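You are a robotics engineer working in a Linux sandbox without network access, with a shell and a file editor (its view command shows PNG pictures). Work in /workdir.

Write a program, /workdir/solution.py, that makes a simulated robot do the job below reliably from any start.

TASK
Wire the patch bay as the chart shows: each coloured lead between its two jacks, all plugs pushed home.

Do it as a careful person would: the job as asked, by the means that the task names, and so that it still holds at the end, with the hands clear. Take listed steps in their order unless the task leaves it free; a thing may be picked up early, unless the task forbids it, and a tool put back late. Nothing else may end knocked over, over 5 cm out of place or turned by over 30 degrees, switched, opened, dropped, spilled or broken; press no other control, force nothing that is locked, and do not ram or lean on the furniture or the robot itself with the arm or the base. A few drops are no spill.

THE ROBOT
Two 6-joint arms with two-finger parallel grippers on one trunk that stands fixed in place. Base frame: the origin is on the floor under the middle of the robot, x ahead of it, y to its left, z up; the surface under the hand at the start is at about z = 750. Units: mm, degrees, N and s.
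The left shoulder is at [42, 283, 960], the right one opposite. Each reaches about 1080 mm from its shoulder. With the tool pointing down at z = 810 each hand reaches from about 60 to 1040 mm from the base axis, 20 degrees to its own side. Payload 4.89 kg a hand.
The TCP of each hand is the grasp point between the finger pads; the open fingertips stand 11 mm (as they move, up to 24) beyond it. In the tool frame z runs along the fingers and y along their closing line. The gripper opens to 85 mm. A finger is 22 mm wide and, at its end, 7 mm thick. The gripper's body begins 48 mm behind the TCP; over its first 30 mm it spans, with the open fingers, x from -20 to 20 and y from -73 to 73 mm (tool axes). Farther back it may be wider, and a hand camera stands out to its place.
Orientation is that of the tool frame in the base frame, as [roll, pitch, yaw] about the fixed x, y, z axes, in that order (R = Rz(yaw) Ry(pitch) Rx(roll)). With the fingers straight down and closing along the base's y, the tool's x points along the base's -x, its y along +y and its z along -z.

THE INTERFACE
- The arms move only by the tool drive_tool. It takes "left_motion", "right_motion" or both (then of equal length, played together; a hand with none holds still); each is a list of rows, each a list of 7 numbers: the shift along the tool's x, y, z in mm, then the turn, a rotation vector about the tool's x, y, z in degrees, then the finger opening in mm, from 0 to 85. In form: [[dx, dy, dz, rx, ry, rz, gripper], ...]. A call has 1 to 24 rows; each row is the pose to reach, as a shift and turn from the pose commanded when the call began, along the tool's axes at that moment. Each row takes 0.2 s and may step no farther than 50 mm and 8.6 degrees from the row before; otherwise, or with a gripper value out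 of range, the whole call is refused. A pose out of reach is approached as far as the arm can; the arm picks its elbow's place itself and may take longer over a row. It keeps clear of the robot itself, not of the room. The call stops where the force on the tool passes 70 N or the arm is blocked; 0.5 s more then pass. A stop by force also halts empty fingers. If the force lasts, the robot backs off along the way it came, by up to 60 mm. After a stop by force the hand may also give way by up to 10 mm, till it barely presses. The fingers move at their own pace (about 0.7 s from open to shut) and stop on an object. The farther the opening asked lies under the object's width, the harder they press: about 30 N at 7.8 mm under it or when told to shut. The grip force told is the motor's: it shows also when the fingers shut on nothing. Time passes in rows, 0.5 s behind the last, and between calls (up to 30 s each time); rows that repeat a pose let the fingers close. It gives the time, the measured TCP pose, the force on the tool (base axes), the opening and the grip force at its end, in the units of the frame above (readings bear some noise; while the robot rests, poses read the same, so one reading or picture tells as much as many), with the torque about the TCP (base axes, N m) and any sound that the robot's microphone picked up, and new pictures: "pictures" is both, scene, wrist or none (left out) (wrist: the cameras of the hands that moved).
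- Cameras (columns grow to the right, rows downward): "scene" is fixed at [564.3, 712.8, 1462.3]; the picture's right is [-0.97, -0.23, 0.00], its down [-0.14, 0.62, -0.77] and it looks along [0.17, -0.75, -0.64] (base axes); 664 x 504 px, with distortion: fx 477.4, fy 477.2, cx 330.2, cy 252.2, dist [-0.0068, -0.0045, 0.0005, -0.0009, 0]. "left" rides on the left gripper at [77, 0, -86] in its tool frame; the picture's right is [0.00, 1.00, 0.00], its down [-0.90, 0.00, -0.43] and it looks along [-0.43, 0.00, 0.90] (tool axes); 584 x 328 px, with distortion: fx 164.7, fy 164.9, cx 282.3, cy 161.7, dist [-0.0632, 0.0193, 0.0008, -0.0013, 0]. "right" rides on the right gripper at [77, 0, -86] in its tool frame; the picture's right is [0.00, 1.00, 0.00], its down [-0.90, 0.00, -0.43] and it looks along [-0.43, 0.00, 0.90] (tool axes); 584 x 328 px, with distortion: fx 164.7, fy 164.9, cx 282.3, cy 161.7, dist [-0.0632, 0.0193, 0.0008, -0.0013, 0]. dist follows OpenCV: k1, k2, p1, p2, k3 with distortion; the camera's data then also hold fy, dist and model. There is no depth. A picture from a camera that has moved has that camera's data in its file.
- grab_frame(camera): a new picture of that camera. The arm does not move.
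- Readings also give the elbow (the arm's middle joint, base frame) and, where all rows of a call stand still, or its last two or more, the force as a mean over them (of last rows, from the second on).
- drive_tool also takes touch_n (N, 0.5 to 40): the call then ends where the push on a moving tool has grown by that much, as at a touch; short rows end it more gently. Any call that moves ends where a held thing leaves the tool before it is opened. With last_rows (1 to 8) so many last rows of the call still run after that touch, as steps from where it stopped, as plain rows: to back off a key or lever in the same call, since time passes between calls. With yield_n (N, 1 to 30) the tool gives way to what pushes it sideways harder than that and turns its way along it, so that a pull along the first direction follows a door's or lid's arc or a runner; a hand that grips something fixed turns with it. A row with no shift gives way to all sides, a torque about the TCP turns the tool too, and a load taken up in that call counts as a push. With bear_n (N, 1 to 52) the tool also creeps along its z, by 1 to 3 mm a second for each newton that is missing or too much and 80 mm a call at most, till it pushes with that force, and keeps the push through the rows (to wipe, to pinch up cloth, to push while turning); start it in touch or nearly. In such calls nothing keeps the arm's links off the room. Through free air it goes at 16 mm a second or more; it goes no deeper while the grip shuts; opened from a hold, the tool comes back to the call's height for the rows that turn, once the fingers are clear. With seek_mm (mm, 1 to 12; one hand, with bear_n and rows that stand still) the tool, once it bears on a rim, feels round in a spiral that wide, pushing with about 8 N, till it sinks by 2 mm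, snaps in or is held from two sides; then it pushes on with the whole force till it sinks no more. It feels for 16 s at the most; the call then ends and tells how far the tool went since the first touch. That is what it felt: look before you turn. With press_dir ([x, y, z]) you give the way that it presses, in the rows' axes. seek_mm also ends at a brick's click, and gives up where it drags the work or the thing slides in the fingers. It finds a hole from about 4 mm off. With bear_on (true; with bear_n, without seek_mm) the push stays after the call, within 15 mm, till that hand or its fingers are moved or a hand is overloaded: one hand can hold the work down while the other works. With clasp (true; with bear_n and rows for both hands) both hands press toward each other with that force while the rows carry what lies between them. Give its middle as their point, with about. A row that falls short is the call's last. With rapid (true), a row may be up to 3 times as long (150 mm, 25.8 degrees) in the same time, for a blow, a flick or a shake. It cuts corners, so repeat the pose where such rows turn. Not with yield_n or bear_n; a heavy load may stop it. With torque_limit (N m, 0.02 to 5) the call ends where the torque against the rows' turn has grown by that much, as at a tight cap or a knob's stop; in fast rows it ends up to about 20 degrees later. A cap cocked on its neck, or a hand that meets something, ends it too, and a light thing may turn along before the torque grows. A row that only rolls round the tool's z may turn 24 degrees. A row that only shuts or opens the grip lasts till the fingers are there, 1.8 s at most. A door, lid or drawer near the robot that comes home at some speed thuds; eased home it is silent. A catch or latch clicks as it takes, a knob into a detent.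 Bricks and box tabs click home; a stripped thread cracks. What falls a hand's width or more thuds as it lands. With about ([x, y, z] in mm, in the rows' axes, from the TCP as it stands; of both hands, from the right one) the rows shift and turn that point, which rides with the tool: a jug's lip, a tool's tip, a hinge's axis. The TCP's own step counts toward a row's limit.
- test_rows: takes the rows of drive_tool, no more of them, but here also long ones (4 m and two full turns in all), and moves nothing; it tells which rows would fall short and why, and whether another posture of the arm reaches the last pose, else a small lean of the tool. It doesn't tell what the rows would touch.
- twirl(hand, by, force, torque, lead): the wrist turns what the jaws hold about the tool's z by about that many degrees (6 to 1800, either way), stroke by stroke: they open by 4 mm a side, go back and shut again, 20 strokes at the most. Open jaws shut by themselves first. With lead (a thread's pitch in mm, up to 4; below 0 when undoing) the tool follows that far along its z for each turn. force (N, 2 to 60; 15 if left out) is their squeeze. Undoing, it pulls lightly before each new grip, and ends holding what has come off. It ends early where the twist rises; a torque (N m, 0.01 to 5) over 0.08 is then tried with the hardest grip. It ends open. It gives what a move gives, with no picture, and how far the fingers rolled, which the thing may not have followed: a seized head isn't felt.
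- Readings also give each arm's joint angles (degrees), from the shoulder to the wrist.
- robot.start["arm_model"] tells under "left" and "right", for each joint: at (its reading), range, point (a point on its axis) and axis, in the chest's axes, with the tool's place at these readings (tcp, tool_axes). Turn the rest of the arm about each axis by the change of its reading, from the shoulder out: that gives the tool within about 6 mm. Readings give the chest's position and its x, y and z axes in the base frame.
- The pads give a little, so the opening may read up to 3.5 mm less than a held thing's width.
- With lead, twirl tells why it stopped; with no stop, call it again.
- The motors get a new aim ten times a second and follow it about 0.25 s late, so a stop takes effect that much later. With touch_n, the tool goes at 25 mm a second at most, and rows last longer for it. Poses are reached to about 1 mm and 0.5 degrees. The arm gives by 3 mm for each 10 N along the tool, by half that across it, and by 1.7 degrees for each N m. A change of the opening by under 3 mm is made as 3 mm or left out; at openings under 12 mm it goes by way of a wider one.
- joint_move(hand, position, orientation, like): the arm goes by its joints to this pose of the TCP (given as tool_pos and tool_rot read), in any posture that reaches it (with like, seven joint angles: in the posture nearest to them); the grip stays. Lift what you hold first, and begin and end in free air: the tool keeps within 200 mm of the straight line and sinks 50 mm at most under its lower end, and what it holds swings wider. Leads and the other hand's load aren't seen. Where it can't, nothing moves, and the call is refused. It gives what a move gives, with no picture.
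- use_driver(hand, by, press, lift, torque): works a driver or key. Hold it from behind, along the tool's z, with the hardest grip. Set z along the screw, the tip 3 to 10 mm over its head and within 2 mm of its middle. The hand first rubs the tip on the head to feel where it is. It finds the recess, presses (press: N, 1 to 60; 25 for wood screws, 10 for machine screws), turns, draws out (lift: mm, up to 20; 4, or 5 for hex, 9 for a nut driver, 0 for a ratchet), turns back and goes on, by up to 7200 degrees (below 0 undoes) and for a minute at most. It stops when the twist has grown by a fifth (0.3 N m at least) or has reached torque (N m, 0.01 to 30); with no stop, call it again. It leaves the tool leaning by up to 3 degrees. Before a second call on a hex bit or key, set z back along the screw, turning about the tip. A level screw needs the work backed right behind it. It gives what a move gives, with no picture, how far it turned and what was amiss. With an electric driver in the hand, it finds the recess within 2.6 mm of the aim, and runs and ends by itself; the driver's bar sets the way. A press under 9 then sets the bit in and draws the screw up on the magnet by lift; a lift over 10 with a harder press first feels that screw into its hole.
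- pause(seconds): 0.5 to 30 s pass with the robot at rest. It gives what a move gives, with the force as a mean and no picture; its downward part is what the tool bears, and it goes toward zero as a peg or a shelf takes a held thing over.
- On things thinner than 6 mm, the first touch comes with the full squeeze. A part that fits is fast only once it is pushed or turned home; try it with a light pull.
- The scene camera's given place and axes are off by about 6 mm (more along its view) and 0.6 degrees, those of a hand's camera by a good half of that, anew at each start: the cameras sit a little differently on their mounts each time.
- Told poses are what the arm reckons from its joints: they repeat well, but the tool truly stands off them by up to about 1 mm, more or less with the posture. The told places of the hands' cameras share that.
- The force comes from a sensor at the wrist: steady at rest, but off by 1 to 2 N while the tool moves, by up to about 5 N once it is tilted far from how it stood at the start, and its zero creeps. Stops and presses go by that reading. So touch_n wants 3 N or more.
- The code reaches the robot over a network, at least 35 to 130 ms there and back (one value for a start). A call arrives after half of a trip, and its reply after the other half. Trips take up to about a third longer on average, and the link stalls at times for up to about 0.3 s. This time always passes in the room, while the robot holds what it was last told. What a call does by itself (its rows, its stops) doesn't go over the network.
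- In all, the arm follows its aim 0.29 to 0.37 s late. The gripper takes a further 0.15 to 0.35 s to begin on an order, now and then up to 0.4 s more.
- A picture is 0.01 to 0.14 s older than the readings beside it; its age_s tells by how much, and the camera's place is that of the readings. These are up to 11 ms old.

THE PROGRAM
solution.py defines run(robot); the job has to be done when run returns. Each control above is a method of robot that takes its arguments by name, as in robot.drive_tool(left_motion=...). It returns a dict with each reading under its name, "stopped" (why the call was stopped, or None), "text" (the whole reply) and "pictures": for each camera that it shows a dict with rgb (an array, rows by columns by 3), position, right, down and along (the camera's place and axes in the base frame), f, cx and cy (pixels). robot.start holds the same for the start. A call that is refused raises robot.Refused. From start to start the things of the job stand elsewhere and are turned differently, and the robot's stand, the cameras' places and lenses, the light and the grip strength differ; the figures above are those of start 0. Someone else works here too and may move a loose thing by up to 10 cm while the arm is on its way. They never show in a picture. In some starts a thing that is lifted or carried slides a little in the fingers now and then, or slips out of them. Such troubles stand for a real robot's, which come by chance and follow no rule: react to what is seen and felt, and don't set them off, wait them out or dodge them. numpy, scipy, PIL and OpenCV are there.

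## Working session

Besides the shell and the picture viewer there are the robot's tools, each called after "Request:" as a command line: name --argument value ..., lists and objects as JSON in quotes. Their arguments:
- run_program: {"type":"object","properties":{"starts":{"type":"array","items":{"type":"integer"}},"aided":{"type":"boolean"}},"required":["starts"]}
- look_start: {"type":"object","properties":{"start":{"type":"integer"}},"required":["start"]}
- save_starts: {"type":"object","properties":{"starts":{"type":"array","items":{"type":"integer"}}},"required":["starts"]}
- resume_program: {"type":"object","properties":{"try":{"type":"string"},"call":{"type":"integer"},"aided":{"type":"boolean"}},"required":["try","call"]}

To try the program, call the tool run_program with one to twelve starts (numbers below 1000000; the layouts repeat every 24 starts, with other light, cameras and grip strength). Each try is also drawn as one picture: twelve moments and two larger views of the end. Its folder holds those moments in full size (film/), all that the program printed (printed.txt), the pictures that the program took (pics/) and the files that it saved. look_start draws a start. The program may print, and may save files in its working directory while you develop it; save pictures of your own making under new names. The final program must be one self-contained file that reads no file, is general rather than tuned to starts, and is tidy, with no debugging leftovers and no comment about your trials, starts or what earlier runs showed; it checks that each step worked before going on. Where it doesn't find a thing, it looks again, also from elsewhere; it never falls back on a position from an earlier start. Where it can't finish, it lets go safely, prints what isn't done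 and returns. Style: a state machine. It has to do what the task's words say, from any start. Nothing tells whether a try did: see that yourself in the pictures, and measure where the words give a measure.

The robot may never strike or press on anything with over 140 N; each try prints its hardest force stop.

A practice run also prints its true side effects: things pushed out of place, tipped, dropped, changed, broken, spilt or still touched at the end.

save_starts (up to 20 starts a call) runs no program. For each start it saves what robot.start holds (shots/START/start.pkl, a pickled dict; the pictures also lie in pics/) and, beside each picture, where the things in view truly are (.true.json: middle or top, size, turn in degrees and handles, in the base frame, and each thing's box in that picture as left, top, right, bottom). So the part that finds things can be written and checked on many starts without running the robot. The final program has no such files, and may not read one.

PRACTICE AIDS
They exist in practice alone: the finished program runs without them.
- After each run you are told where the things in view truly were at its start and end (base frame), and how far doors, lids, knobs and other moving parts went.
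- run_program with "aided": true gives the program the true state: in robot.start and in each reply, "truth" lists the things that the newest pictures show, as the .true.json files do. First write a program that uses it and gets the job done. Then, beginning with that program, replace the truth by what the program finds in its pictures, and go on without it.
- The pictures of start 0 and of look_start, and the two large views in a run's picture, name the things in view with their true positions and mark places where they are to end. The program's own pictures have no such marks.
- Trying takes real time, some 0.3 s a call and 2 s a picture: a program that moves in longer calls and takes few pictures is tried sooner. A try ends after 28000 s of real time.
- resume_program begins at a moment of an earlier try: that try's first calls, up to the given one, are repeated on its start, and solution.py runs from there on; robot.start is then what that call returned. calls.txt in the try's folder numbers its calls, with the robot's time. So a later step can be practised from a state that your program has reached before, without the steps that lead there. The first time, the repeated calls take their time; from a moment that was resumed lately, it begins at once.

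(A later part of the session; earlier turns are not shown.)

```bash
cd /workdir && cat parts/e_leads.py
```

```text
# ------------------------------------------------------------ plugs and leads

LYING_Z = TABLE_Z + BARREL_R
HANG_GAP, HANG_DROP = 45.0, 56.0
ALONG_CORD = np.linspace(0, np.pi, 27)


def beads(points, radii):
    """Balls that stand for a thin thing: rows of x, y, z and radius."""
    points = np.reshape(points, (-1, 3))
    return np.c_[points, np.broadcast_to(radii, len(points))]


NO_BEADS = beads(np.zeros((0, 3)), 0.0)


class Plug:
    """The middle of a plug's barrel and the direction of its tip."""

    def __init__(self, centre, axis, score=1.0):
        self.centre, self.axis, self.score = np.array(centre, float), unit(axis), float(score)

    def at(self, along):
        return self.centre + np.multiply.outer(along, self.axis)

    def beads(self):
        return beads(self.at([-25, -19, -11, -4, 4, 11, 22, 32, 42]), [4.5, 5, 7, 7, 7, 7, 3.2, 3.2, 3.2])

    def distance(self, points):
        return segment_distance(points, self.at(-BARREL_HALF - CONE), self.at(TIP))


def seated_plug(bay, jack):
    return Plug(bay.jack(jack) + UP * BARREL_HALF, -UP)


def resting_plug(bay, jack):
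    """A plug that only stands in a jack's mouth."""
    return Plug(bay.jack(jack) + UP * (TIP - MOUTH), -UP)


def arch(first, second):
    """Evenly spaced points where the cord between two standing plugs should run."""
    t = np.linspace(0, 1, len(ALONG_CORD))[:, None]
    a, b = first.at(-BARREL_HALF - CONE), second.at(-BARREL_HALF - CONE)
    curves = [(1 - t) ** 3 * a + 3 * t * (1 - t) ** 2 * (a - k * first.axis) + 3 * t * t * (1 - t) * (b - k * second.axis)
              + t ** 3 * b for k in range(40, 200, 8)]
    curve = min(curves, key=lambda c: abs(np.linalg.norm(np.diff(c, axis=0), axis=1).sum() - CORD_LENGTH))
    run = np.r_[0.0, np.cumsum(np.linalg.norm(np.diff(curve, axis=0), axis=1))]
    return np.stack([np.interp(t[:, 0] * run[-1], run, curve[:, k]) for k in range(3)], -1)


class Sag:
    """How a standing cord departs from its arch, and the doubt that is left about it."""
    MODES = np.stack([np.sin(ALONG_CORD) * np.sin(k * ALONG_CORD) / k for k in (1, 2, 3)], -1)

    def __init__(self, bends=np.zeros((3, 3)), doubt=10.0):
        self.bends, self.doubt = bends, doubt

    def beads(self, curve):
        return beads(curve + self.MODES @ self.bends, CORD_R + self.doubt * np.sin(ALONG_CORD) ** 2)

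    def refit(self, views, colour, curve):
        """The sag that the views show, or this one if they show too little of the cord."""
        layers, chance, bends = [], np.random.default_rng(0), self.bends
        for view in views:
            own, known = np.moveaxis(view.layer(colour), -1, 0)
            own = own * (known if colour == "white" else view.clear)
            pixels = cv2.distanceTransform((own < 0.35).astype(np.uint8), cv2.DIST_L2, 3)
            scale = np.linalg.norm(curve.mean(0) - view.pose()[0]) / view.focal[0]
            layers.append(np.dstack([np.minimum(pixels * scale, 25.0), np.maximum(known, own)]).astype(np.float32))

        def misfit(points):
            gap, known = np.moveaxis([view.sample(points, layer) for view, layer in zip(views, layers)], -1, 0)
            return (gap * known + 4.0 * (1 - known)).mean((0, -1)), known.sum(0)

        for size in np.geomspace(25.0, 1.5, 12):
            tries = bends + chance.normal(size=(200, 3, 3)) * size
            curves = curve + self.MODES @ tries
            stretch = np.linalg.norm(np.diff(curves, axis=1), axis=2).sum(1) - CORD_LENGTH
            cost = misfit(curves)[0] + (stretch / 25.0) ** 2 + ((tries - self.bends) ** 2).sum((1, 2)) / 70.0 ** 2
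            bends = tries[np.argsort(cost)[:16]].mean(0)
        gap, known = misfit(curve + self.MODES @ bends)
        return Sag(bends, 3.0 + 7.0 * ramp(gap, 2.0, 5.0)) if np.mean(known > 1.5) > 0.7 and gap < 6.0 else self


# A plug's outline: along its axis, across it, which end face bulges there, the outward normal, and a weight.
OUTLINE = np.array([(along, side * BARREL_R, 0, 0, side, 1.0) for along in (-13, -6.5, 0, 6.5, 13) for side in (-1, 1)]
                   + [(along, side * 4.5, 0, 0, side, 0.8) for along in (-21, -27) for side in (-1, 1)]
                   + [(BARREL_HALF, side * across, 1, 1, 0, 1.0) for across in (4.2, 5.2) for side in (-1, 1)]
                   + [(-BARREL_HALF, side * 6.3, -1, -1, 0, 0.5) for side in (-1, 1)])


def contrast_fit(view, edge, step, body):
    """The fit of a white plug before things that may be white too: it must be even along its barrel and change at its outline."""
    count, weight = len(OUTLINE), OUTLINE[:, -1] / OUTLINE[:, -1].sum()
    inside, outside, body = np.split(view.sample(np.concatenate([edge - step, edge + step, body], 1), view.shades), [count, 2 * count], axis=1)
    seen = view.sample(edge, view.clear) * weight
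    change = (inside - outside)[..., :3]
    change = np.linalg.norm(change, axis=-1) * np.where(change[..., 0] > 0, 1.0, 0.6)
    lines = np.stack([inside[:, 0:10:2, 0], inside[:, 1:10:2, 0]], 1)
    uneven = np.minimum(np.abs(np.diff(lines, axis=-1)).mean((1, 2)) + np.abs(np.diff(body[..., 0], axis=-1)).mean(1), 1.0)
    fit = dot(seen, (0.3 + 0.7 * inside[..., 3]) * np.tanh(1.4 * change))
    return fit - seen.sum(1) * (0.06 + 0.4 * uneven + 0.4 * (1 - body[..., 3]).mean(1)), seen.sum(1)


def outline_fit(view, colour, centres, axes, reach, low):
    """How well plugs at these poses explain one view (0 to 1), and how much of their outline it shows."""
    eye = view.pose()[0]
    ray = unit(centres - eye)
    across = unit(np.cross(axes, ray))
    onward = np.cross(ray, across)
    along, side, face, normal_onward, normal_across, weight = OUTLINE.T
    bulge = np.abs(dot(axes, ray))[:, None] * face * np.sqrt(BARREL_R ** 2 - side ** 2)
    edge = (centres[:, None] + axes[:, None] * along[:, None] + across[:, None] * side[:, None]
            + onward[:, None] * bulge[..., None])
    pixel = np.linalg.norm(centres - eye, axis=1) / view.focal[0]
    step = ((onward[:, None] * normal_onward[:, None] + across[:, None] * normal_across[:, None])
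            * np.maximum(reach, 1.7 * pixel)[:, None, None])
    ends = centres[:, None] + axes[:, None] * np.array([[-33.0], [-10.0], [0.0], [10.0], [36.0], [54.0]])
    if colour == "white" and not low:
        return contrast_fit(view, edge, step, ends[:, 1:4])
    values = view.sample(np.concatenate([edge - step, edge + step, ends], 1), view.layer(colour, low))
    (inside, outside, ends), n = np.split(values, [len(side), 2 * len(side)], axis=1), weight.sum()
    seen = inside[..., 1] * (0.4 + 0.6 * outside[..., 1]) * weight
    cord, body, past = ends[:, 0, 0] * ends[:, 0, 1], ends[:, 1:4], ends[:, 4:, 0] * ends[:, 4:, 1]
    hollow = ((1 - body[..., 0]) * body[..., 1]).mean(1)
    fit = (dot(seen, inside[..., 0] - outside.prod(-1)) / n + 0.08 * cord - 0.3 * hollow
           - 0.08 * past @ ([0.0, 2.0] if colour == "white" else [1.0, 1.0]))
    return fit, seen.sum(1) / n


def plug_scores(views, colour, centres, axes, reach=0.0, low=False):
    fits, seen = np.mean([outline_fit(view, colour, centres, axes, reach, low) for view in views], axis=0)
    return fits / (0.4 + 0.6 * seen)


def refine_plug(views, colour, plug, lying=False, spread=3.0, rounds=11, bay=None):
    """Moves the plug to where it fits the views best; a lying plug stays flat on the table, and no tip sinks into a given bay."""
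    chance = np.random.default_rng(0)
    free = np.array([1.0, 1.0, 0.0 if lying else 1.0])
    centre, axis = plug.centre, unit(plug.axis * free)
    if lying:
        centre = flat(centre) + UP * LYING_Z
    for k in range(rounds):
        size = spread * (0.12 / spread) ** (k / (rounds - 1))
        centres = centre + chance.normal(size=(120, 3)) * size * free
        axes = unit(axis + chance.normal(size=(120, 3)) * size / 14 * free)
        sunk = bay.sunk(centres + TIP * axes) if bay else 0.0
        best = np.argsort(plug_scores(views, colour, centres, axes, size, lying) - 0.03 * sunk)[-12:]
        centre, axis = centres[best].mean(0), unit(axes[best].mean(0))
    return Plug(centre, axis, plug_scores(views, colour, centre[None], axis[None], low=lying)[0])


def stoutness(view, colour, spots, low):
    """How far the colour round each spot is as thick as a barrel, and whether the view shows the spot."""
    layer = view.layer(colour, low)
    inner = cv2.distanceTransform((layer[..., 0] > 0.4).astype(np.uint8), cv2.DIST_L2, 3)
    depth, known = np.moveaxis(view.sample(spots, np.dstack([inner, layer[..., 1]])), -1, 0)
    radius = depth * np.linalg.norm(spots - view.pose()[0], axis=-1) / view.focal[0]
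    return ramp(radius, 1.5, 7.0) * known, known


def spread_out(points, merit, spacing, count):
    """Indices of the best points that keep their spacing from one another."""
    left, chosen = np.argsort(-merit), []
    spacing = np.broadcast_to(spacing, len(points))
    while len(left) and len(chosen) < count:
        chosen.append(left[0])
        left = left[np.linalg.norm(points[left] - points[left[0]], axis=1) > spacing[left[0]]]
    return np.array(chosen, int)


def sphere(count):
    height = np.linspace(-1, 1, count)
    return heading(np.arange(count) * 137.508) * np.sqrt(1 - height ** 2)[:, None] + UP * height[:, None]


def find_plugs(views, colour, spots, lying):
    """The plugs of a colour whose barrels lie near some of the spots, the clearest first."""
    stout, known = np.sum([stoutness(view, colour, spots, lying) for view in views], axis=0)
    merit = stout / (0.7 * known + 0.3 * len(views))
    spots, merit = spots[merit > 0.3], merit[merit > 0.3]
    ways = heading(np.arange(0.0, 360.0, 8.0)) if lying else sphere(260)
    axes, shifts = np.repeat(ways, 3, axis=0), np.tile([-7.0, 0.0, 7.0], len(ways))[:, None]
    guesses = []
    for spot in spots[spread_out(spots, merit, 7.0, 14)]:
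        scores = plug_scores(views, colour, spot + axes * shifts, axes, 3.5, lying)
        best = np.argmax(scores)
        guesses.append(Plug(spot + axes[best] * shifts[best], axes[best], scores[best]))
    plugs = []
    for guess in sorted(guesses, key=lambda g: -g.score)[:7]:
        if guess.score > 0.2 and all(np.linalg.norm(guess.centre - plug.centre) > 8 or dot(guess.axis, plug.axis) < 0.8
                                     for plug in plugs):
            plugs.append(refine_plug(views, colour, guess, lying))
    found = []
    for plug in sorted(plugs, key=lambda p: -p.score):
        if plug.score > 0.35 and all(other.distance(plug.centre) > 10 for other in found):
            found.append(plug)
    return found


def settle_plug(views, colour, plug, spread=2.0):
    """Refines a plug on the table, which lies flat unless the views clearly show it raised."""
    lying = refine_plug(views, colour, plug, True, spread)
    if len(views) < 2:
        return lying
    raised = refine_plug(views, colour, plug, False, spread)
    flat_score = plug_scores(views, colour, lying.centre[None], lying.axis[None])[0]
    lifted = raised.centre[2] > LYING_Z + 3.0 and raised.score > flat_score + 0.05
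    return raised if lifted else lying


def hanging_poses(held, lean, side, slack, sag):
    """Centres and axes of a plug that hangs from an upright one, `side` degrees round from the hand, and so much farther out and down.

    The bent cord tilts its tip inward and a little to one side."""
    gap = HANG_GAP + 0.35 * np.clip(sag, -15.0, 45.0) + slack
    centres = held.centre + heading(lean + side) * gap[:, None] - UP * (HANG_DROP + sag)[:, None]
    return centres, unit(0.19 * heading(lean + side + 154.0 - 0.6 * np.maximum(sag - 19.0, 0.0)) - UP)


def soft_best(merits, values):
    """The mean of the values that come close to the best merit."""
    weights = np.exp((merits - merits.max()) / 0.02)
    return weights @ values / weights.sum()


def hanging_plug(close, wide, colour, held):
    """The second plug of a lead that hangs from an upright one, or None. The wide view tells how far off the close one shows it."""
    lean, best, score = bearing(close.pose()[0] - held.centre), np.zeros((3, 1)), 0.0
    for reach, steps in ((3.0, np.mgrid[-180:180:3.0, -15:16:2.5, -18:100:4.0]), (1.0, np.mgrid[-9:10:1.0, -5:6:1.0, -9:10:1.5])):
        tries = best + steps.reshape(3, -1)
        tries = tries[:, close.sample(hanging_poses(held, lean, *tries)[0], close.layer(colour)).prod(-1) > 0.2]
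        if tries.size == 0:
            return None
        (side, slack, sag), (centres, axes) = tries, hanging_poses(held, lean, *tries)
        near, far = plug_scores([close], colour, centres, axes, reach), plug_scores([wide], colour, centres, axes, 3.0)
        odd = np.log1p(np.square([slack / 3.0, sag / 6.0, (np.abs(side) - 81.0 - 0.7 * np.maximum(sag, 0.0)) / 10.0]))
        merit = near + 0.45 * far - [0.08, 0.04, 0.03] @ odd
        best, score = tries[:, np.argmax(merit), None], max(score, near[np.argmax(merit)])
    plug = Plug(soft_best(merit, centres), unit(soft_best(merit, axes)), score)
    note("   hanging", (plug.centre - held.centre).round(), best.ravel(), round(score, 2), round(far[np.argmax(merit)], 2), against(plug, close, colour))  #D
    return plug if score > 0.4 else None


def risen(view, colour, plug):
    """How far above the given pose a plug shows."""
    across = unit(np.cross(UP, plug.centre - view.pose()[0]))
    rise, shift, tilt = np.mgrid[-5:36:0.75, -9:10:1.0, -0.2:0.25:0.1].reshape(3, -1, 1)
    scores = plug_scores([view], colour, plug.centre + rise * UP + shift * across, unit(plug.axis + tilt * across), 1.5)
    return soft_best(scores - 0.01 * np.abs(shift[:, 0]), rise[:, 0])


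def stands(plug, bay):
    """Whether a plug stands on its tip on the panel, or in a jack's mouth."""
    return angle_between(plug.axis, -UP) < 50.0 and bay.box().distance(plug.at(TIP)) < 10.0


def rests_in(plug, bay, jack):
    """Whether a plug has sunk into a jack's mouth."""
    offset = plug.at(TIP) - bay.jack(jack)
    return np.linalg.norm(flat(offset)) < 4.0 and offset[2] < -0.5 * MOUTH and angle_between(plug.axis, -UP) < 12.0


def absence(views, colour, plug, slack):
    """How clearly the views show that a plug is not within the slack of its place, from 0 to 1."""
    shifts = slack * np.mgrid[-1:1.1:0.25, -1:1.1:0.25, -0.5:0.6:0.5].reshape(3, -1).T
    barrels = plug.at(np.array([-12.0, -4.0, 4.0, 12.0])) + shifts[:, None]
    own, known = np.moveaxis([view.sample(barrels, view.layer(colour)) for view in views], -1, 0)
    return ((1 - own) * known).mean((0, 2)).min()


def standing_plugs(views, colour, bay, anchor):
    """Plugs that stand on their tips on the panel near a seated one, and lean more or less toward it."""
    ways = sphere(300)[240:]
    spots = plane_grid(flat(anchor.centre), bay.axes, (100.0, 100.0), 4.0).reshape(-1, 3)
    spots = spots[np.linalg.norm(flat(spots - anchor.centre), axis=1) > 16.0]
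    spots, axes = np.repeat(spots, len(ways), axis=0), np.tile(-ways, (len(spots), 1))
    centres = spots + UP * (PANEL_Z - 1.0 - TIP * axes[:, 2:])
    likely = (bay.box().distance(centres + TIP * axes) < 2.0) & (dot(flat(axes), unit(flat(spots - anchor.centre))) > -0.15)
    mouths = [resting_plug(bay, jack).centre for jack in JACKS if 16.0 < np.linalg.norm(flat(bay.jack(jack) - anchor.centre)) < 110.0]
    centres, axes = np.r_[centres[likely], mouths], np.r_[axes[likely], np.tile(-UP, (len(mouths), 1))]
    likely = np.mean([view.sample(centres, view.layer(colour)) @ [1.0, -1.0] for view in views], axis=0) > -0.45
    centres, axes = centres[likely], axes[likely]
    if len(centres) == 0:
        return []
    scores = plug_scores(views, colour, centres, axes, 3.0)
    guesses = spread_out(np.c_[centres, 25.0 * axes], scores, 9.0, 5)
    plugs = [refine_plug(views, colour, Plug(centres[k], axes[k]), bay=bay) for k in guesses if scores[k] > 0.15]
    return [plug for plug in plugs if stands(plug, bay) and plug.score > 0.35]


def loose_plugs(views, colour, bay, anchor):
    """Plugs near a seated one, those that stand on the panel first; others count only if they show very clearly."""
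    plugs = standing_plugs(views, colour, bay, anchor)
    if max((plug.score for plug in plugs), default=0.0) < 0.65:
        spots = anchor.centre + np.mgrid[-150:151:4.5, -150:151:4.5, -62:60:4.5].reshape(3, -1).T
        spots = spots[(anchor.distance(spots) > 12.0) & (bay.box().distance(spots) > 4.0)]
        plugs += [plug for plug in find_plugs(views, colour, spots, False) if plug.score > 0.55 and bay.sunk(plug.at(TIP)) < 6.0]
    plugs = sorted((plug for plug in plugs if anchor.distance(plug.centre) > 11.0), key=lambda plug: -plug.score - 0.08 * stands(plug, bay))
    note("   second", [((p.centre - anchor.centre) @ bay.axes).round().tolist() + [round(p.score, 2), (p.axis @ bay.axes)[:2].round(2).tolist()] for p in plugs[:3]])  #D
    return plugs


def trace_lead(views, colour, table, floor, step):
    """Beads along the lead that shows over a grid just above the table (NaN where none can lie)."""
    heights, usable = np.arange(TABLE_Z + CORD_R, TABLE_Z + 42.0, 1.5), np.isfinite(floor[..., 0])
    middle, found = floor[usable].mean(0), NO_BEADS
    for view in sorted(views, key=lambda v: angle_between(v.pose()[0] - middle, UP)):
        eye, fit = view.pose()[0], np.zeros(usable.shape)
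        fit[usable] = view.sample(floor[usable], view.layer(colour, True)).prod(-1)
        filled = ndimage.binary_opening(fit > 0.3, np.ones((2, 2))) if step < 3 else fit > 0.3
        radius = (ndimage.distance_transform_edt(filled) - 0.5) * step
        if radius.max() > 24.0:
            filled &= ndimage.distance_transform_edt(radius <= 24.0) * step > 45.0
        merit = radius + 6.0 * ndimage.gaussian_filter(fit, 2.5 / step)
        ridge = filled & (merit > ndimage.maximum_filter(merit, 3) - 1.2)
        if not ridge.any():
            continue
        chosen = spread_out(floor[ridge], merit[ridge], np.maximum(radius[ridge] + 1.5, 6.5), 200)
        spots, radii = floor[ridge][chosen], np.clip(radius[ridge][chosen] - 1.0, CORD_R, BARREL_R)
        rays = eye + (spots - eye)[:, None] * ((heights - eye[2]) / (middle[2] - eye[2]))[:, None]
        agreement, known = np.zeros((2,) + rays.shape[:2])
        for other in views:
            if other is not view:
                layer = other.layer(colour, True)
                own, shown = np.moveaxis(other.sample(rays, cv2.GaussianBlur(layer, (0, 0), 0.8)), -1, 0)
                agreement, known = agreement + own * shown, known + shown
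        agreement = (agreement + 0.25 * 0.3) / (known + 0.25)
        neighbours = np.exp(-0.5 * (np.linalg.norm(spots[:, None] - spots, axis=-1) / 9.0) ** 2)
        smooth = neighbours @ agreement / neighbours.sum(1, keepdims=True) - 0.003 * np.abs(heights - LYING_Z)
        best = np.arange(len(spots)), np.argmax(smooth, axis=1)
        new = beads(rays[best], radii)
        explained = segment_distance(found[:, None, :3], rays[:, 0], rays[:, -1]) < found[:, 3:] + 4.0
        found = np.concatenate([found, new[(agreement[best] > 0.2) & ~explained.any(0)]])
    inner = table.margin(found[:, :3]) > 14.0
    if not inner.any():
        return NO_BEADS
    found = found[cKDTree(found[inner, :3]).query(found[:, :3])[0] < 25.0]
    gaps = np.linalg.norm(found[:, None, :3] - found[:, :3], axis=-1)
    labels = csgraph.connected_components(gaps < 20.0)[1]
    sizes = np.bincount(labels, found[:, 3] / CORD_R * (table.margin(found[:, :3]) > 14.0))
    near = gaps[labels == np.argmax(sizes)].min(0) < 55.0
    return found[np.isin(labels, labels[near]) & (sizes[labels] > 6.5)]


def lying_plugs(views, colour, trace):
    """The plugs of a traced lead, as far as they can be made out."""
    stout = flat(trace[trace[:, 3] > 3.5, :3]) + UP * LYING_Z
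    if len(stout) == 0:
        return []
    spots = (stout[:, None] + plane_grid(np.zeros(3), np.eye(3), (3, 3), 3.0).reshape(-1, 3)).reshape(-1, 3)
    plugs = [settle_plug(views, colour, plug) for plug in find_plugs(views, colour, spots, True)[:2]]
    return [plug for plug in plugs if plug.score > 0.5]


class Lead:
    """A lead on the table: beads along its cord, and its plugs as far as they were made out."""

    def __init__(self, cord, plugs=()):
        self.plugs = list(plugs)
        for plug in self.plugs:
            cord = cord[plug.distance(cord[:, :3]) > BARREL_R + 4]
        self.cord = cord
        self.beads = np.concatenate([cord] + [plug.beads() for plug in self.plugs])
        self.middle = self.beads[:, :3].mean(0)

    def rest(self, plug):
        """The way from one plug to the rest of the lead."""
        others = [other.centre for other in self.plugs if other is not plug]
        return (others[0] if others else self.middle) - plug.centre
```

```bash
cd /workdir && cat parts/a_base.py parts/f_arm.py
```

```text
"""Wire the patch bay as its chart shows."""
import collections
import contextlib
import copy
import dataclasses
import functools
import itertools

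import cv2
import numpy as np
from scipy import ndimage, optimize, sparse
from scipy.sparse import csgraph
from scipy.spatial import ConvexHull, cKDTree
from scipy.spatial.transform import Rotation

# ---------------------------------------------------------------- parts (mm)

UP = np.array([0.0, 0.0, 1.0])
TABLE_Z = 750.0
BAY_HEIGHT, BAY_HALF = 52.0, np.array([178.0, 68.0])
COLUMNS, PITCH, ROW_GAP = 8, 40.0, 64.0
OUT, IN = 0, 1
JACKS = list(itertools.product((OUT, IN), range(COLUMNS)))
BARREL_R, BARREL_HALF, SHAFT, CONE = 7.0, 16.0, 30.0, 12.0
TIP, MOUTH = BARREL_HALF + SHAFT, 10.0
CORD_R, CORD_LENGTH = 2.5, 248.0
LEG, LEG_GAP, ARCH_HEIGHT = 146.0, 40.0, 170.0
PANEL_Z = TABLE_Z + BAY_HEIGHT
CHART_WIDTH, CHART_LENGTH, CHART_LEAN = 420.0, 300.0, 30.0
CHART_PITCH, CHART_ROWS = 43.8, (221.0, 152.0)
CAMERA_AT = np.array([77.0, 0.0, -86.0])
CAMERA_TILT = 25.4
FAR = 99.0


class Setback(Exception):
    """A step did not work; the lead is looked at afresh."""


class Snag(Setback):
    """A cord holds the hand back."""


# ------------------------------------------------------------------ geometry

def unit(v):
    v = np.asarray(v, float)
    return v / np.maximum(np.linalg.norm(v, axis=-1, keepdims=True), 1e-12)


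def dot(a, b):
    return np.sum(a * b, axis=-1)


def flat(v):
    return np.asarray(v, float) * [1.0, 1.0, 0.0]


def heading(degrees):
    a = np.radians(degrees)
    return np.stack([np.cos(a), np.sin(a), np.zeros_like(a)], -1)


def bearing(v):
    return np.degrees(np.arctan2(v[..., 1], v[..., 0]))


def wrap(degrees, low=-180.0):
    return (degrees - low) % 360.0 + low


def angle_between(a, b):
    return np.degrees(np.arccos(np.clip(dot(unit(a), unit(b)), -1.0, 1.0)))


def spin(vector_degrees):
    return Rotation.from_rotvec(vector_degrees, degrees=True).as_matrix()


def spin_of(matrix):
    return Rotation.from_matrix(matrix).as_rotvec(degrees=True)


def swing(a, b):
    """The least rotation that turns one direction into another."""
    return spin(unit(np.cross(a, b)) * angle_between(a, b)[..., None])


def frame(z, x):
    """Axes (as columns) with the given z and an x as near as possible to the given one."""
    z, x = np.broadcast_arrays(unit(z), np.asarray(x, float))
    x = unit(x - z * dot(x, z)[..., None])
    return np.stack([x, np.cross(z, x), z], -1)


def segment_distance(points, a, b):
    d = b - a
    t = np.clip(dot(points - a, d) / np.maximum(dot(d, d), 1e-9), 0.0, 1.0)
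    return np.linalg.norm(points - a - t[..., None] * d, axis=-1)


def turned(R, vectors):
    return np.einsum("...ij,...j->...i", R, vectors)


def ramp(v, low, high):
    return np.clip((v - low) / (high - low), 0.0, 1.0)


class Box:
    def __init__(self, centre, axes, half):
        self.centre, self.axes, self.half = np.asarray(centre, float), axes, np.asarray(half, float)

    def distance(self, points):
        q = np.abs((points - self.centre) @ self.axes) - self.half
        beyond = np.maximum(q, 0.0)
        deepest = np.maximum(np.maximum(q[..., 0], q[..., 1]), q[..., 2])
        return np.sqrt(np.einsum("...i,...i->...", beyond, beyond)) + np.minimum(deepest, 0.0)

    def rim(self, spacing):
        """Points round the edge of the face that the box's third axis points to."""
        corners = self.half * np.array([[-1, -1, 1], [1, -1, 1], [1, 1, 1], [-1, 1, 1], [-1, -1, 1]])
        sides = [np.linspace(a, b, int(np.linalg.norm(b - a) / spacing), endpoint=False)
                 for a, b in zip(corners, corners[1:])]
        return self.centre + np.concatenate(sides) @ self.axes.T


# ---------------------------------------------------------------- kinematics

class Kinematics:
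    """Closed-form kinematics of one arm with its elbow up, from the robot's own arm model."""

    def __init__(self, start, hand):
        model = start["arm_model"][hand]
        chest = np.array(start["chest axes"], float).T
        origin = np.array(start["chest position"], float)
        self.used = [i for i, axis in enumerate(model["axis"]) if np.linalg.norm(axis) > 0.5]
        self.at = np.array(model["at"], float)[self.used]
        self.limits = np.array(model["range"], float)[self.used]
        point = np.array(model["point"], float)[self.used] @ chest.T + origin
        axis = unit(np.array(model["axis"], float)[self.used] @ chest.T)
        tcp = chest @ model["tcp"] + origin
        tool = chest @ np.array(model["tool_axes"], float).T
        self.base = point[0]
        pitch = unit(flat(axis[1]))
        ahead = np.cross(pitch, UP)
        self.upper = np.hypot((point[2] - point[1]) @ ahead, point[2][2] - point[1][2])
        self.fore = np.hypot((point[3] - point[2]) @ ahead, point[3][2] - point[2][2])
        self.hand_length = abs((tcp - point[4]) @ tool[:, 2])
        wrist = tcp - self.hand_length * tool[:, 2]
        self.offset = (wrist - self.base) @ pitch
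        self.wrist_link = np.linalg.norm(wrist - point[4])
        self.link_sign = np.sign(np.cross(tool[:, 2], pitch) @ (wrist - point[4]))
        self.signs = np.sign([axis[0] @ UP, axis[1] @ pitch, axis[2] @ pitch, axis[3] @ pitch,
                              axis[4] @ np.cross(pitch, tool[:, 2]), axis[5] @ tool[:, 2]])
        self.zero = self._angles(tcp, tool)[0]

    def _angles(self, p, R):
        """Geometric joint angles, spare reach and the places of elbow, both wrist knuckles and wrist."""
        z = R[..., 2]
        wrist = p - self.hand_length * z
        w = wrist - self.base
        span = np.maximum(np.hypot(w[..., 0], w[..., 1]), abs(self.offset) + 1.0)
        swing = bearing(w) - np.degrees(np.arcsin(self.offset / span))
        ahead = heading(swing)
        pitch = np.cross(UP, ahead)
        link = unit(np.cross(z, pitch)) * self.link_sign
        knuckle = wrist - self.wrist_link * link
        r, h = dot(knuckle - self.base, ahead), knuckle[..., 2] - self.base[2]
        d = np.hypot(r, h)
        bend = np.arccos(np.clip((d * d - self.upper ** 2 - self.fore ** 2)
                                 / (2 * self.upper * self.fore), -1.0, 1.0))
        lift = np.arctan2(r, h) - np.arctan2(self.fore * np.sin(bend), self.upper + self.fore * np.cos(bend))
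        nod = np.arctan2(dot(link, ahead), link[..., 2]) - lift - bend
        roll = np.degrees(np.arctan2(dot(R[..., 0], np.cross(z, link)), dot(R[..., 0], link)))
        angles = np.stack([swing, np.degrees(lift), np.degrees(bend), np.degrees(nod),
                           angle_between(z, pitch), roll], -1)
        elbow = self.base + self.upper * (np.sin(lift)[..., None] * ahead + np.cos(lift)[..., None] * UP)
        joints = np.stack([elbow, knuckle - self.offset * pitch, knuckle, wrist], -2)
        return angles, self.upper + self.fore - d, joints

    def solve(self, p, R):
        """Joint readings, the room left to the nearest limit (below 0: out of reach) and joint places."""
        angles, spare, joints = self._angles(np.asarray(p, float), R)
        q = wrap(self.at + self.signs * (angles - self.zero), self.limits.mean(1) - 180.0)
        room = np.minimum(q - self.limits[:, 0], self.limits[:, 1] - q).min(-1) - 2.0
        upright = np.minimum(angles[..., 4], 180.0 - angles[..., 4]) - 18.0
        return q, np.minimum(np.minimum(room, upright), spare - 6.0), joints

    def pose(self, q):
        """TCP and tool axes at the given joint readings."""
        swing, lift, bend, nod, side, roll = np.moveaxis(self.zero + self.signs * (q - self.at), -1, 0)
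        ahead = heading(swing)
        pitch = np.cross(UP, ahead)

        def leaning(degrees):
            a = np.radians(degrees)[..., None]
            return np.sin(a) * ahead + np.cos(a) * UP

        s, r = np.radians(side)[..., None], np.radians(roll)[..., None]
        link = leaning(lift + bend + nod)
        z = np.cos(s) * pitch + np.sin(s) * np.cross(pitch, link) * self.link_sign
        p = (self.base + self.upper * leaning(lift) + self.fore * leaning(lift + bend) + self.offset * pitch
             + self.wrist_link * link + self.hand_length * z)
        return p, frame(z, np.cos(r) * link + np.sin(r) * np.cross(z, link))



# ----------------------------------------------------------------------- arms

WIDE, OPEN, NARROW, SHUT = 85.0, 28.0, 20.0, 0.0
TUG_N = 4.0


def straight(p0, R0, p1, R1, step=20.0, turn_step=6.0):
    """Poses along a straight line, without the first."""
    turn = spin_of(R0.T @ R1)
    n = int(max(1, np.ceil(np.linalg.norm(p1 - p0) / step), np.ceil(np.linalg.norm(turn) / turn_step)))
    t = np.arange(1, n + 1)[:, None] / n
    return p0 + (p1 - p0) * t, R0 @ spin(turn * t)


def joined(poses, step):
    """Poses along straight lines from each given one to the next, without the first."""
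    return map(np.concatenate, zip(*(straight(*a, *b, step, 5.0) for a, b in itertools.pairwise(poses))))


class Arm:
    """One arm: its latest readings, its moves and its camera."""

    def __init__(self, robot, name):
        self.robot, self.name = robot, name
        self.kinematics = Kinematics(robot.start, name)
        self.camera = Camera(name, robot.start["pictures"][name])
        self.sounds, self.idle = [], collections.deque([np.zeros(7)], 60)
        self.read(robot.start)
        self.opening = min(WIDE, self.width)
        self.parked, self.tether = False, None
        self.stand_by()

    def read(self, reply):
        self.p = np.array(reply[self.name + "_tool_pos"], float)
        self.R = Rotation.from_euler("xyz", reply[self.name + "_tool_rot"], degrees=True).as_matrix()
        self.force = np.array(reply[self.name + "_ft_force"], float)
        self.width = float(reply[self.name + "_gripper_width"])
        self.sounds += [line for line in reply.get("text", "").splitlines() if line.startswith("heard")]
        self.q, _, joints = self.kinematics.solve(self.p, self.R)
        self.links = arm_links(self.kinematics.base, joints, self.p, self.R)
        self.reply = reply  #D

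    def stand_by(self):
        """Notes the room that the arm takes up here, where it waits whenever the other one works."""
        hand = [self.p, self.p - 80 * self.R[:, 2], self.p + self.R @ CAMERA_AT]
        self.waiting = cKDTree(np.concatenate([link_balls(self.links)[0], hand]))

    @property
    def span(self):
        """The opening of the hand's shape to reckon with."""
        return next(width for width in (14.0, NARROW, OPEN, WIDE) if width > min(self.width, WIDE) - 3.0)

    @property
    def pull(self):
        """The force on the tool, less what the sensor reads in free air at this tilt."""
        tilts, forces = np.hsplit(np.array(self.idle), [4])
        offsets = np.linalg.solve(tilts.T @ tilts + 0.1 * np.eye(4), tilts.T @ forces)
        return self.force - np.r_[self.R[:, 2] + UP, 1.0] @ offsets

    def tare(self):
        """Notes what the force sensor reads in free air."""
        note("    tare", self.name, self.pull.round(1), len(self.idle)) if np.linalg.norm(self.pull) > 1.8 else None  #D
        if np.linalg.norm(self.pull) < 1.5 * TUG_N:
            self.idle.append(np.r_[self.R[:, 2] + UP, 1.0, self.force])

    def heard(self, sound):
        return any(sound in line for line in self.sounds)

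    def forget(self, sound):
        """Tells how often a sound was heard since it was last forgotten."""
        count = sum(sound in line for line in self.sounds)
        self.sounds = [line for line in self.sounds if sound not in line]
        return count

    def drive(self, rows, **options):
        """Plays the rows; gives the reason if the arm was stopped."""
        try:
            reply = self.robot.drive_tool(**{self.name + "_motion": rows}, pictures="none", **options)
        except self.robot.Refused as refusal:
            raise Setback(f"a move was refused: {refusal}") from refusal
        self.parked = False
        before = len(self.sounds)  #D
        self.read(reply)
        if len(self.sounds) > before: note("    sound", self.sounds[before:])  #D
        return reply["stopped"]

    def row(self, shift, turn):
        """A row for a shift and a turn given in base axes."""
        return [*map(float, self.R.T @ shift), *map(float, self.R.T @ turn), float(self.opening)]

    def follow(self, places, axes, **options):
        """Goes through the poses; gives the reason if the arm was stopped."""
        poses = list(zip(places, axes))
        while poses:
            poses = list(zip(*straight(self.p, self.R, *poses[0], 45.0, 8.0))) + poses[1:]
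            batch, poses = poses[:24], poses[24:]
            stopped = self.drive([self.row(p - self.p, spin_of(R @ self.R.T)) for p, R in batch], **options)
            if stopped:
                return stopped
            if np.linalg.norm(self.p - batch[-1][0]) > 20:
                return "the arm fell short"
        return None

    def move(self, places, axes, **options):
        stopped = self.follow(places, axes, **options)
        if stopped:
            raise Setback(stopped)

    def line(self, p, R=None, step=15.0, **options):
        self.move(*straight(self.p, self.R, p, self.R if R is None else R, step), **options)

    def creep(self, places, axes, limit):
        """Goes slowly through the poses, and gives up where something resists with the given force."""
        poses = list(zip(places, axes))
        for _ in range(3):
            before = self.force
            stopped = self.follow(*zip(*poses), touch_n=limit)
            if not stopped:
                return
            note("    creep stop", stopped[:90], (self.force - before).round(1), self.p.round())  #D
            if "force" not in stopped:
                break
            nearest = np.argmin([np.linalg.norm(p - self.p) + 2 * np.linalg.norm(spin_of(R @ self.R.T)) for p, R in poses])
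            poses = poses[nearest:]
        raise Setback(stopped)

    def feel_along(self, places, axes, undo=False):
        """Goes slowly through the poses. If a cord holds the hand back, it retraces its way: till that is slack, or all of it."""
        places, axes, reached = np.r_[[self.p], places], np.r_[[self.R], axes], 0
        for _ in range(4):
            stopped = self.follow(places[reached:], axes[reached:], touch_n=TUG_N)
            if not stopped:
                return
            if "force" not in stopped:
                raise Setback(stopped)
            gaps = np.linalg.norm(places - self.p, axis=1) + 2 * np.linalg.norm(spin_of(axes @ self.R.T), axis=1)
            pull, last = self.pull, np.argmin(gaps)
            reached = max(last - 4, 0)
            self.move(places[reached:last + 1][::-1], axes[reached:last + 1][::-1])
            note("    tug", stopped[:20], pull.round(1), self.pull.round(1), self.p.round(), last)  #D
            if max(np.linalg.norm(pull - self.pull), 0.5 * np.linalg.norm(pull)) > 0.5 * TUG_N:
                break
        if undo:
            self.follow(places[reached::-1], axes[reached::-1], touch_n=TUG_N)
        self.slacken()
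        raise Snag("a cord holds the hand back")

    def slacken(self):
        """Gives way to whatever pulls at the hand."""
        for _ in range(12):
            if np.linalg.norm(self.pull) > TUG_N:
                note("    slacken", self.pull.round(1))  #D
                self.line(self.p + 5.0 * unit(self.pull))

    def settle(self, p, R):
        """Takes out what is left between the measured pose and the wanted one."""
        for _ in range(2):
            if np.linalg.norm(self.p - p) < 0.5 and np.linalg.norm(spin_of(self.R.T @ R)) < 0.5:
                return
            self.line(p, R)

    def wait(self, seconds):
        self.read(self.robot.pause(seconds=seconds))

    def grip(self, opening):
        if opening != self.opening:
            self.opening = opening
            self.drive([self.row(np.zeros(3), np.zeros(3))] * 3)
```

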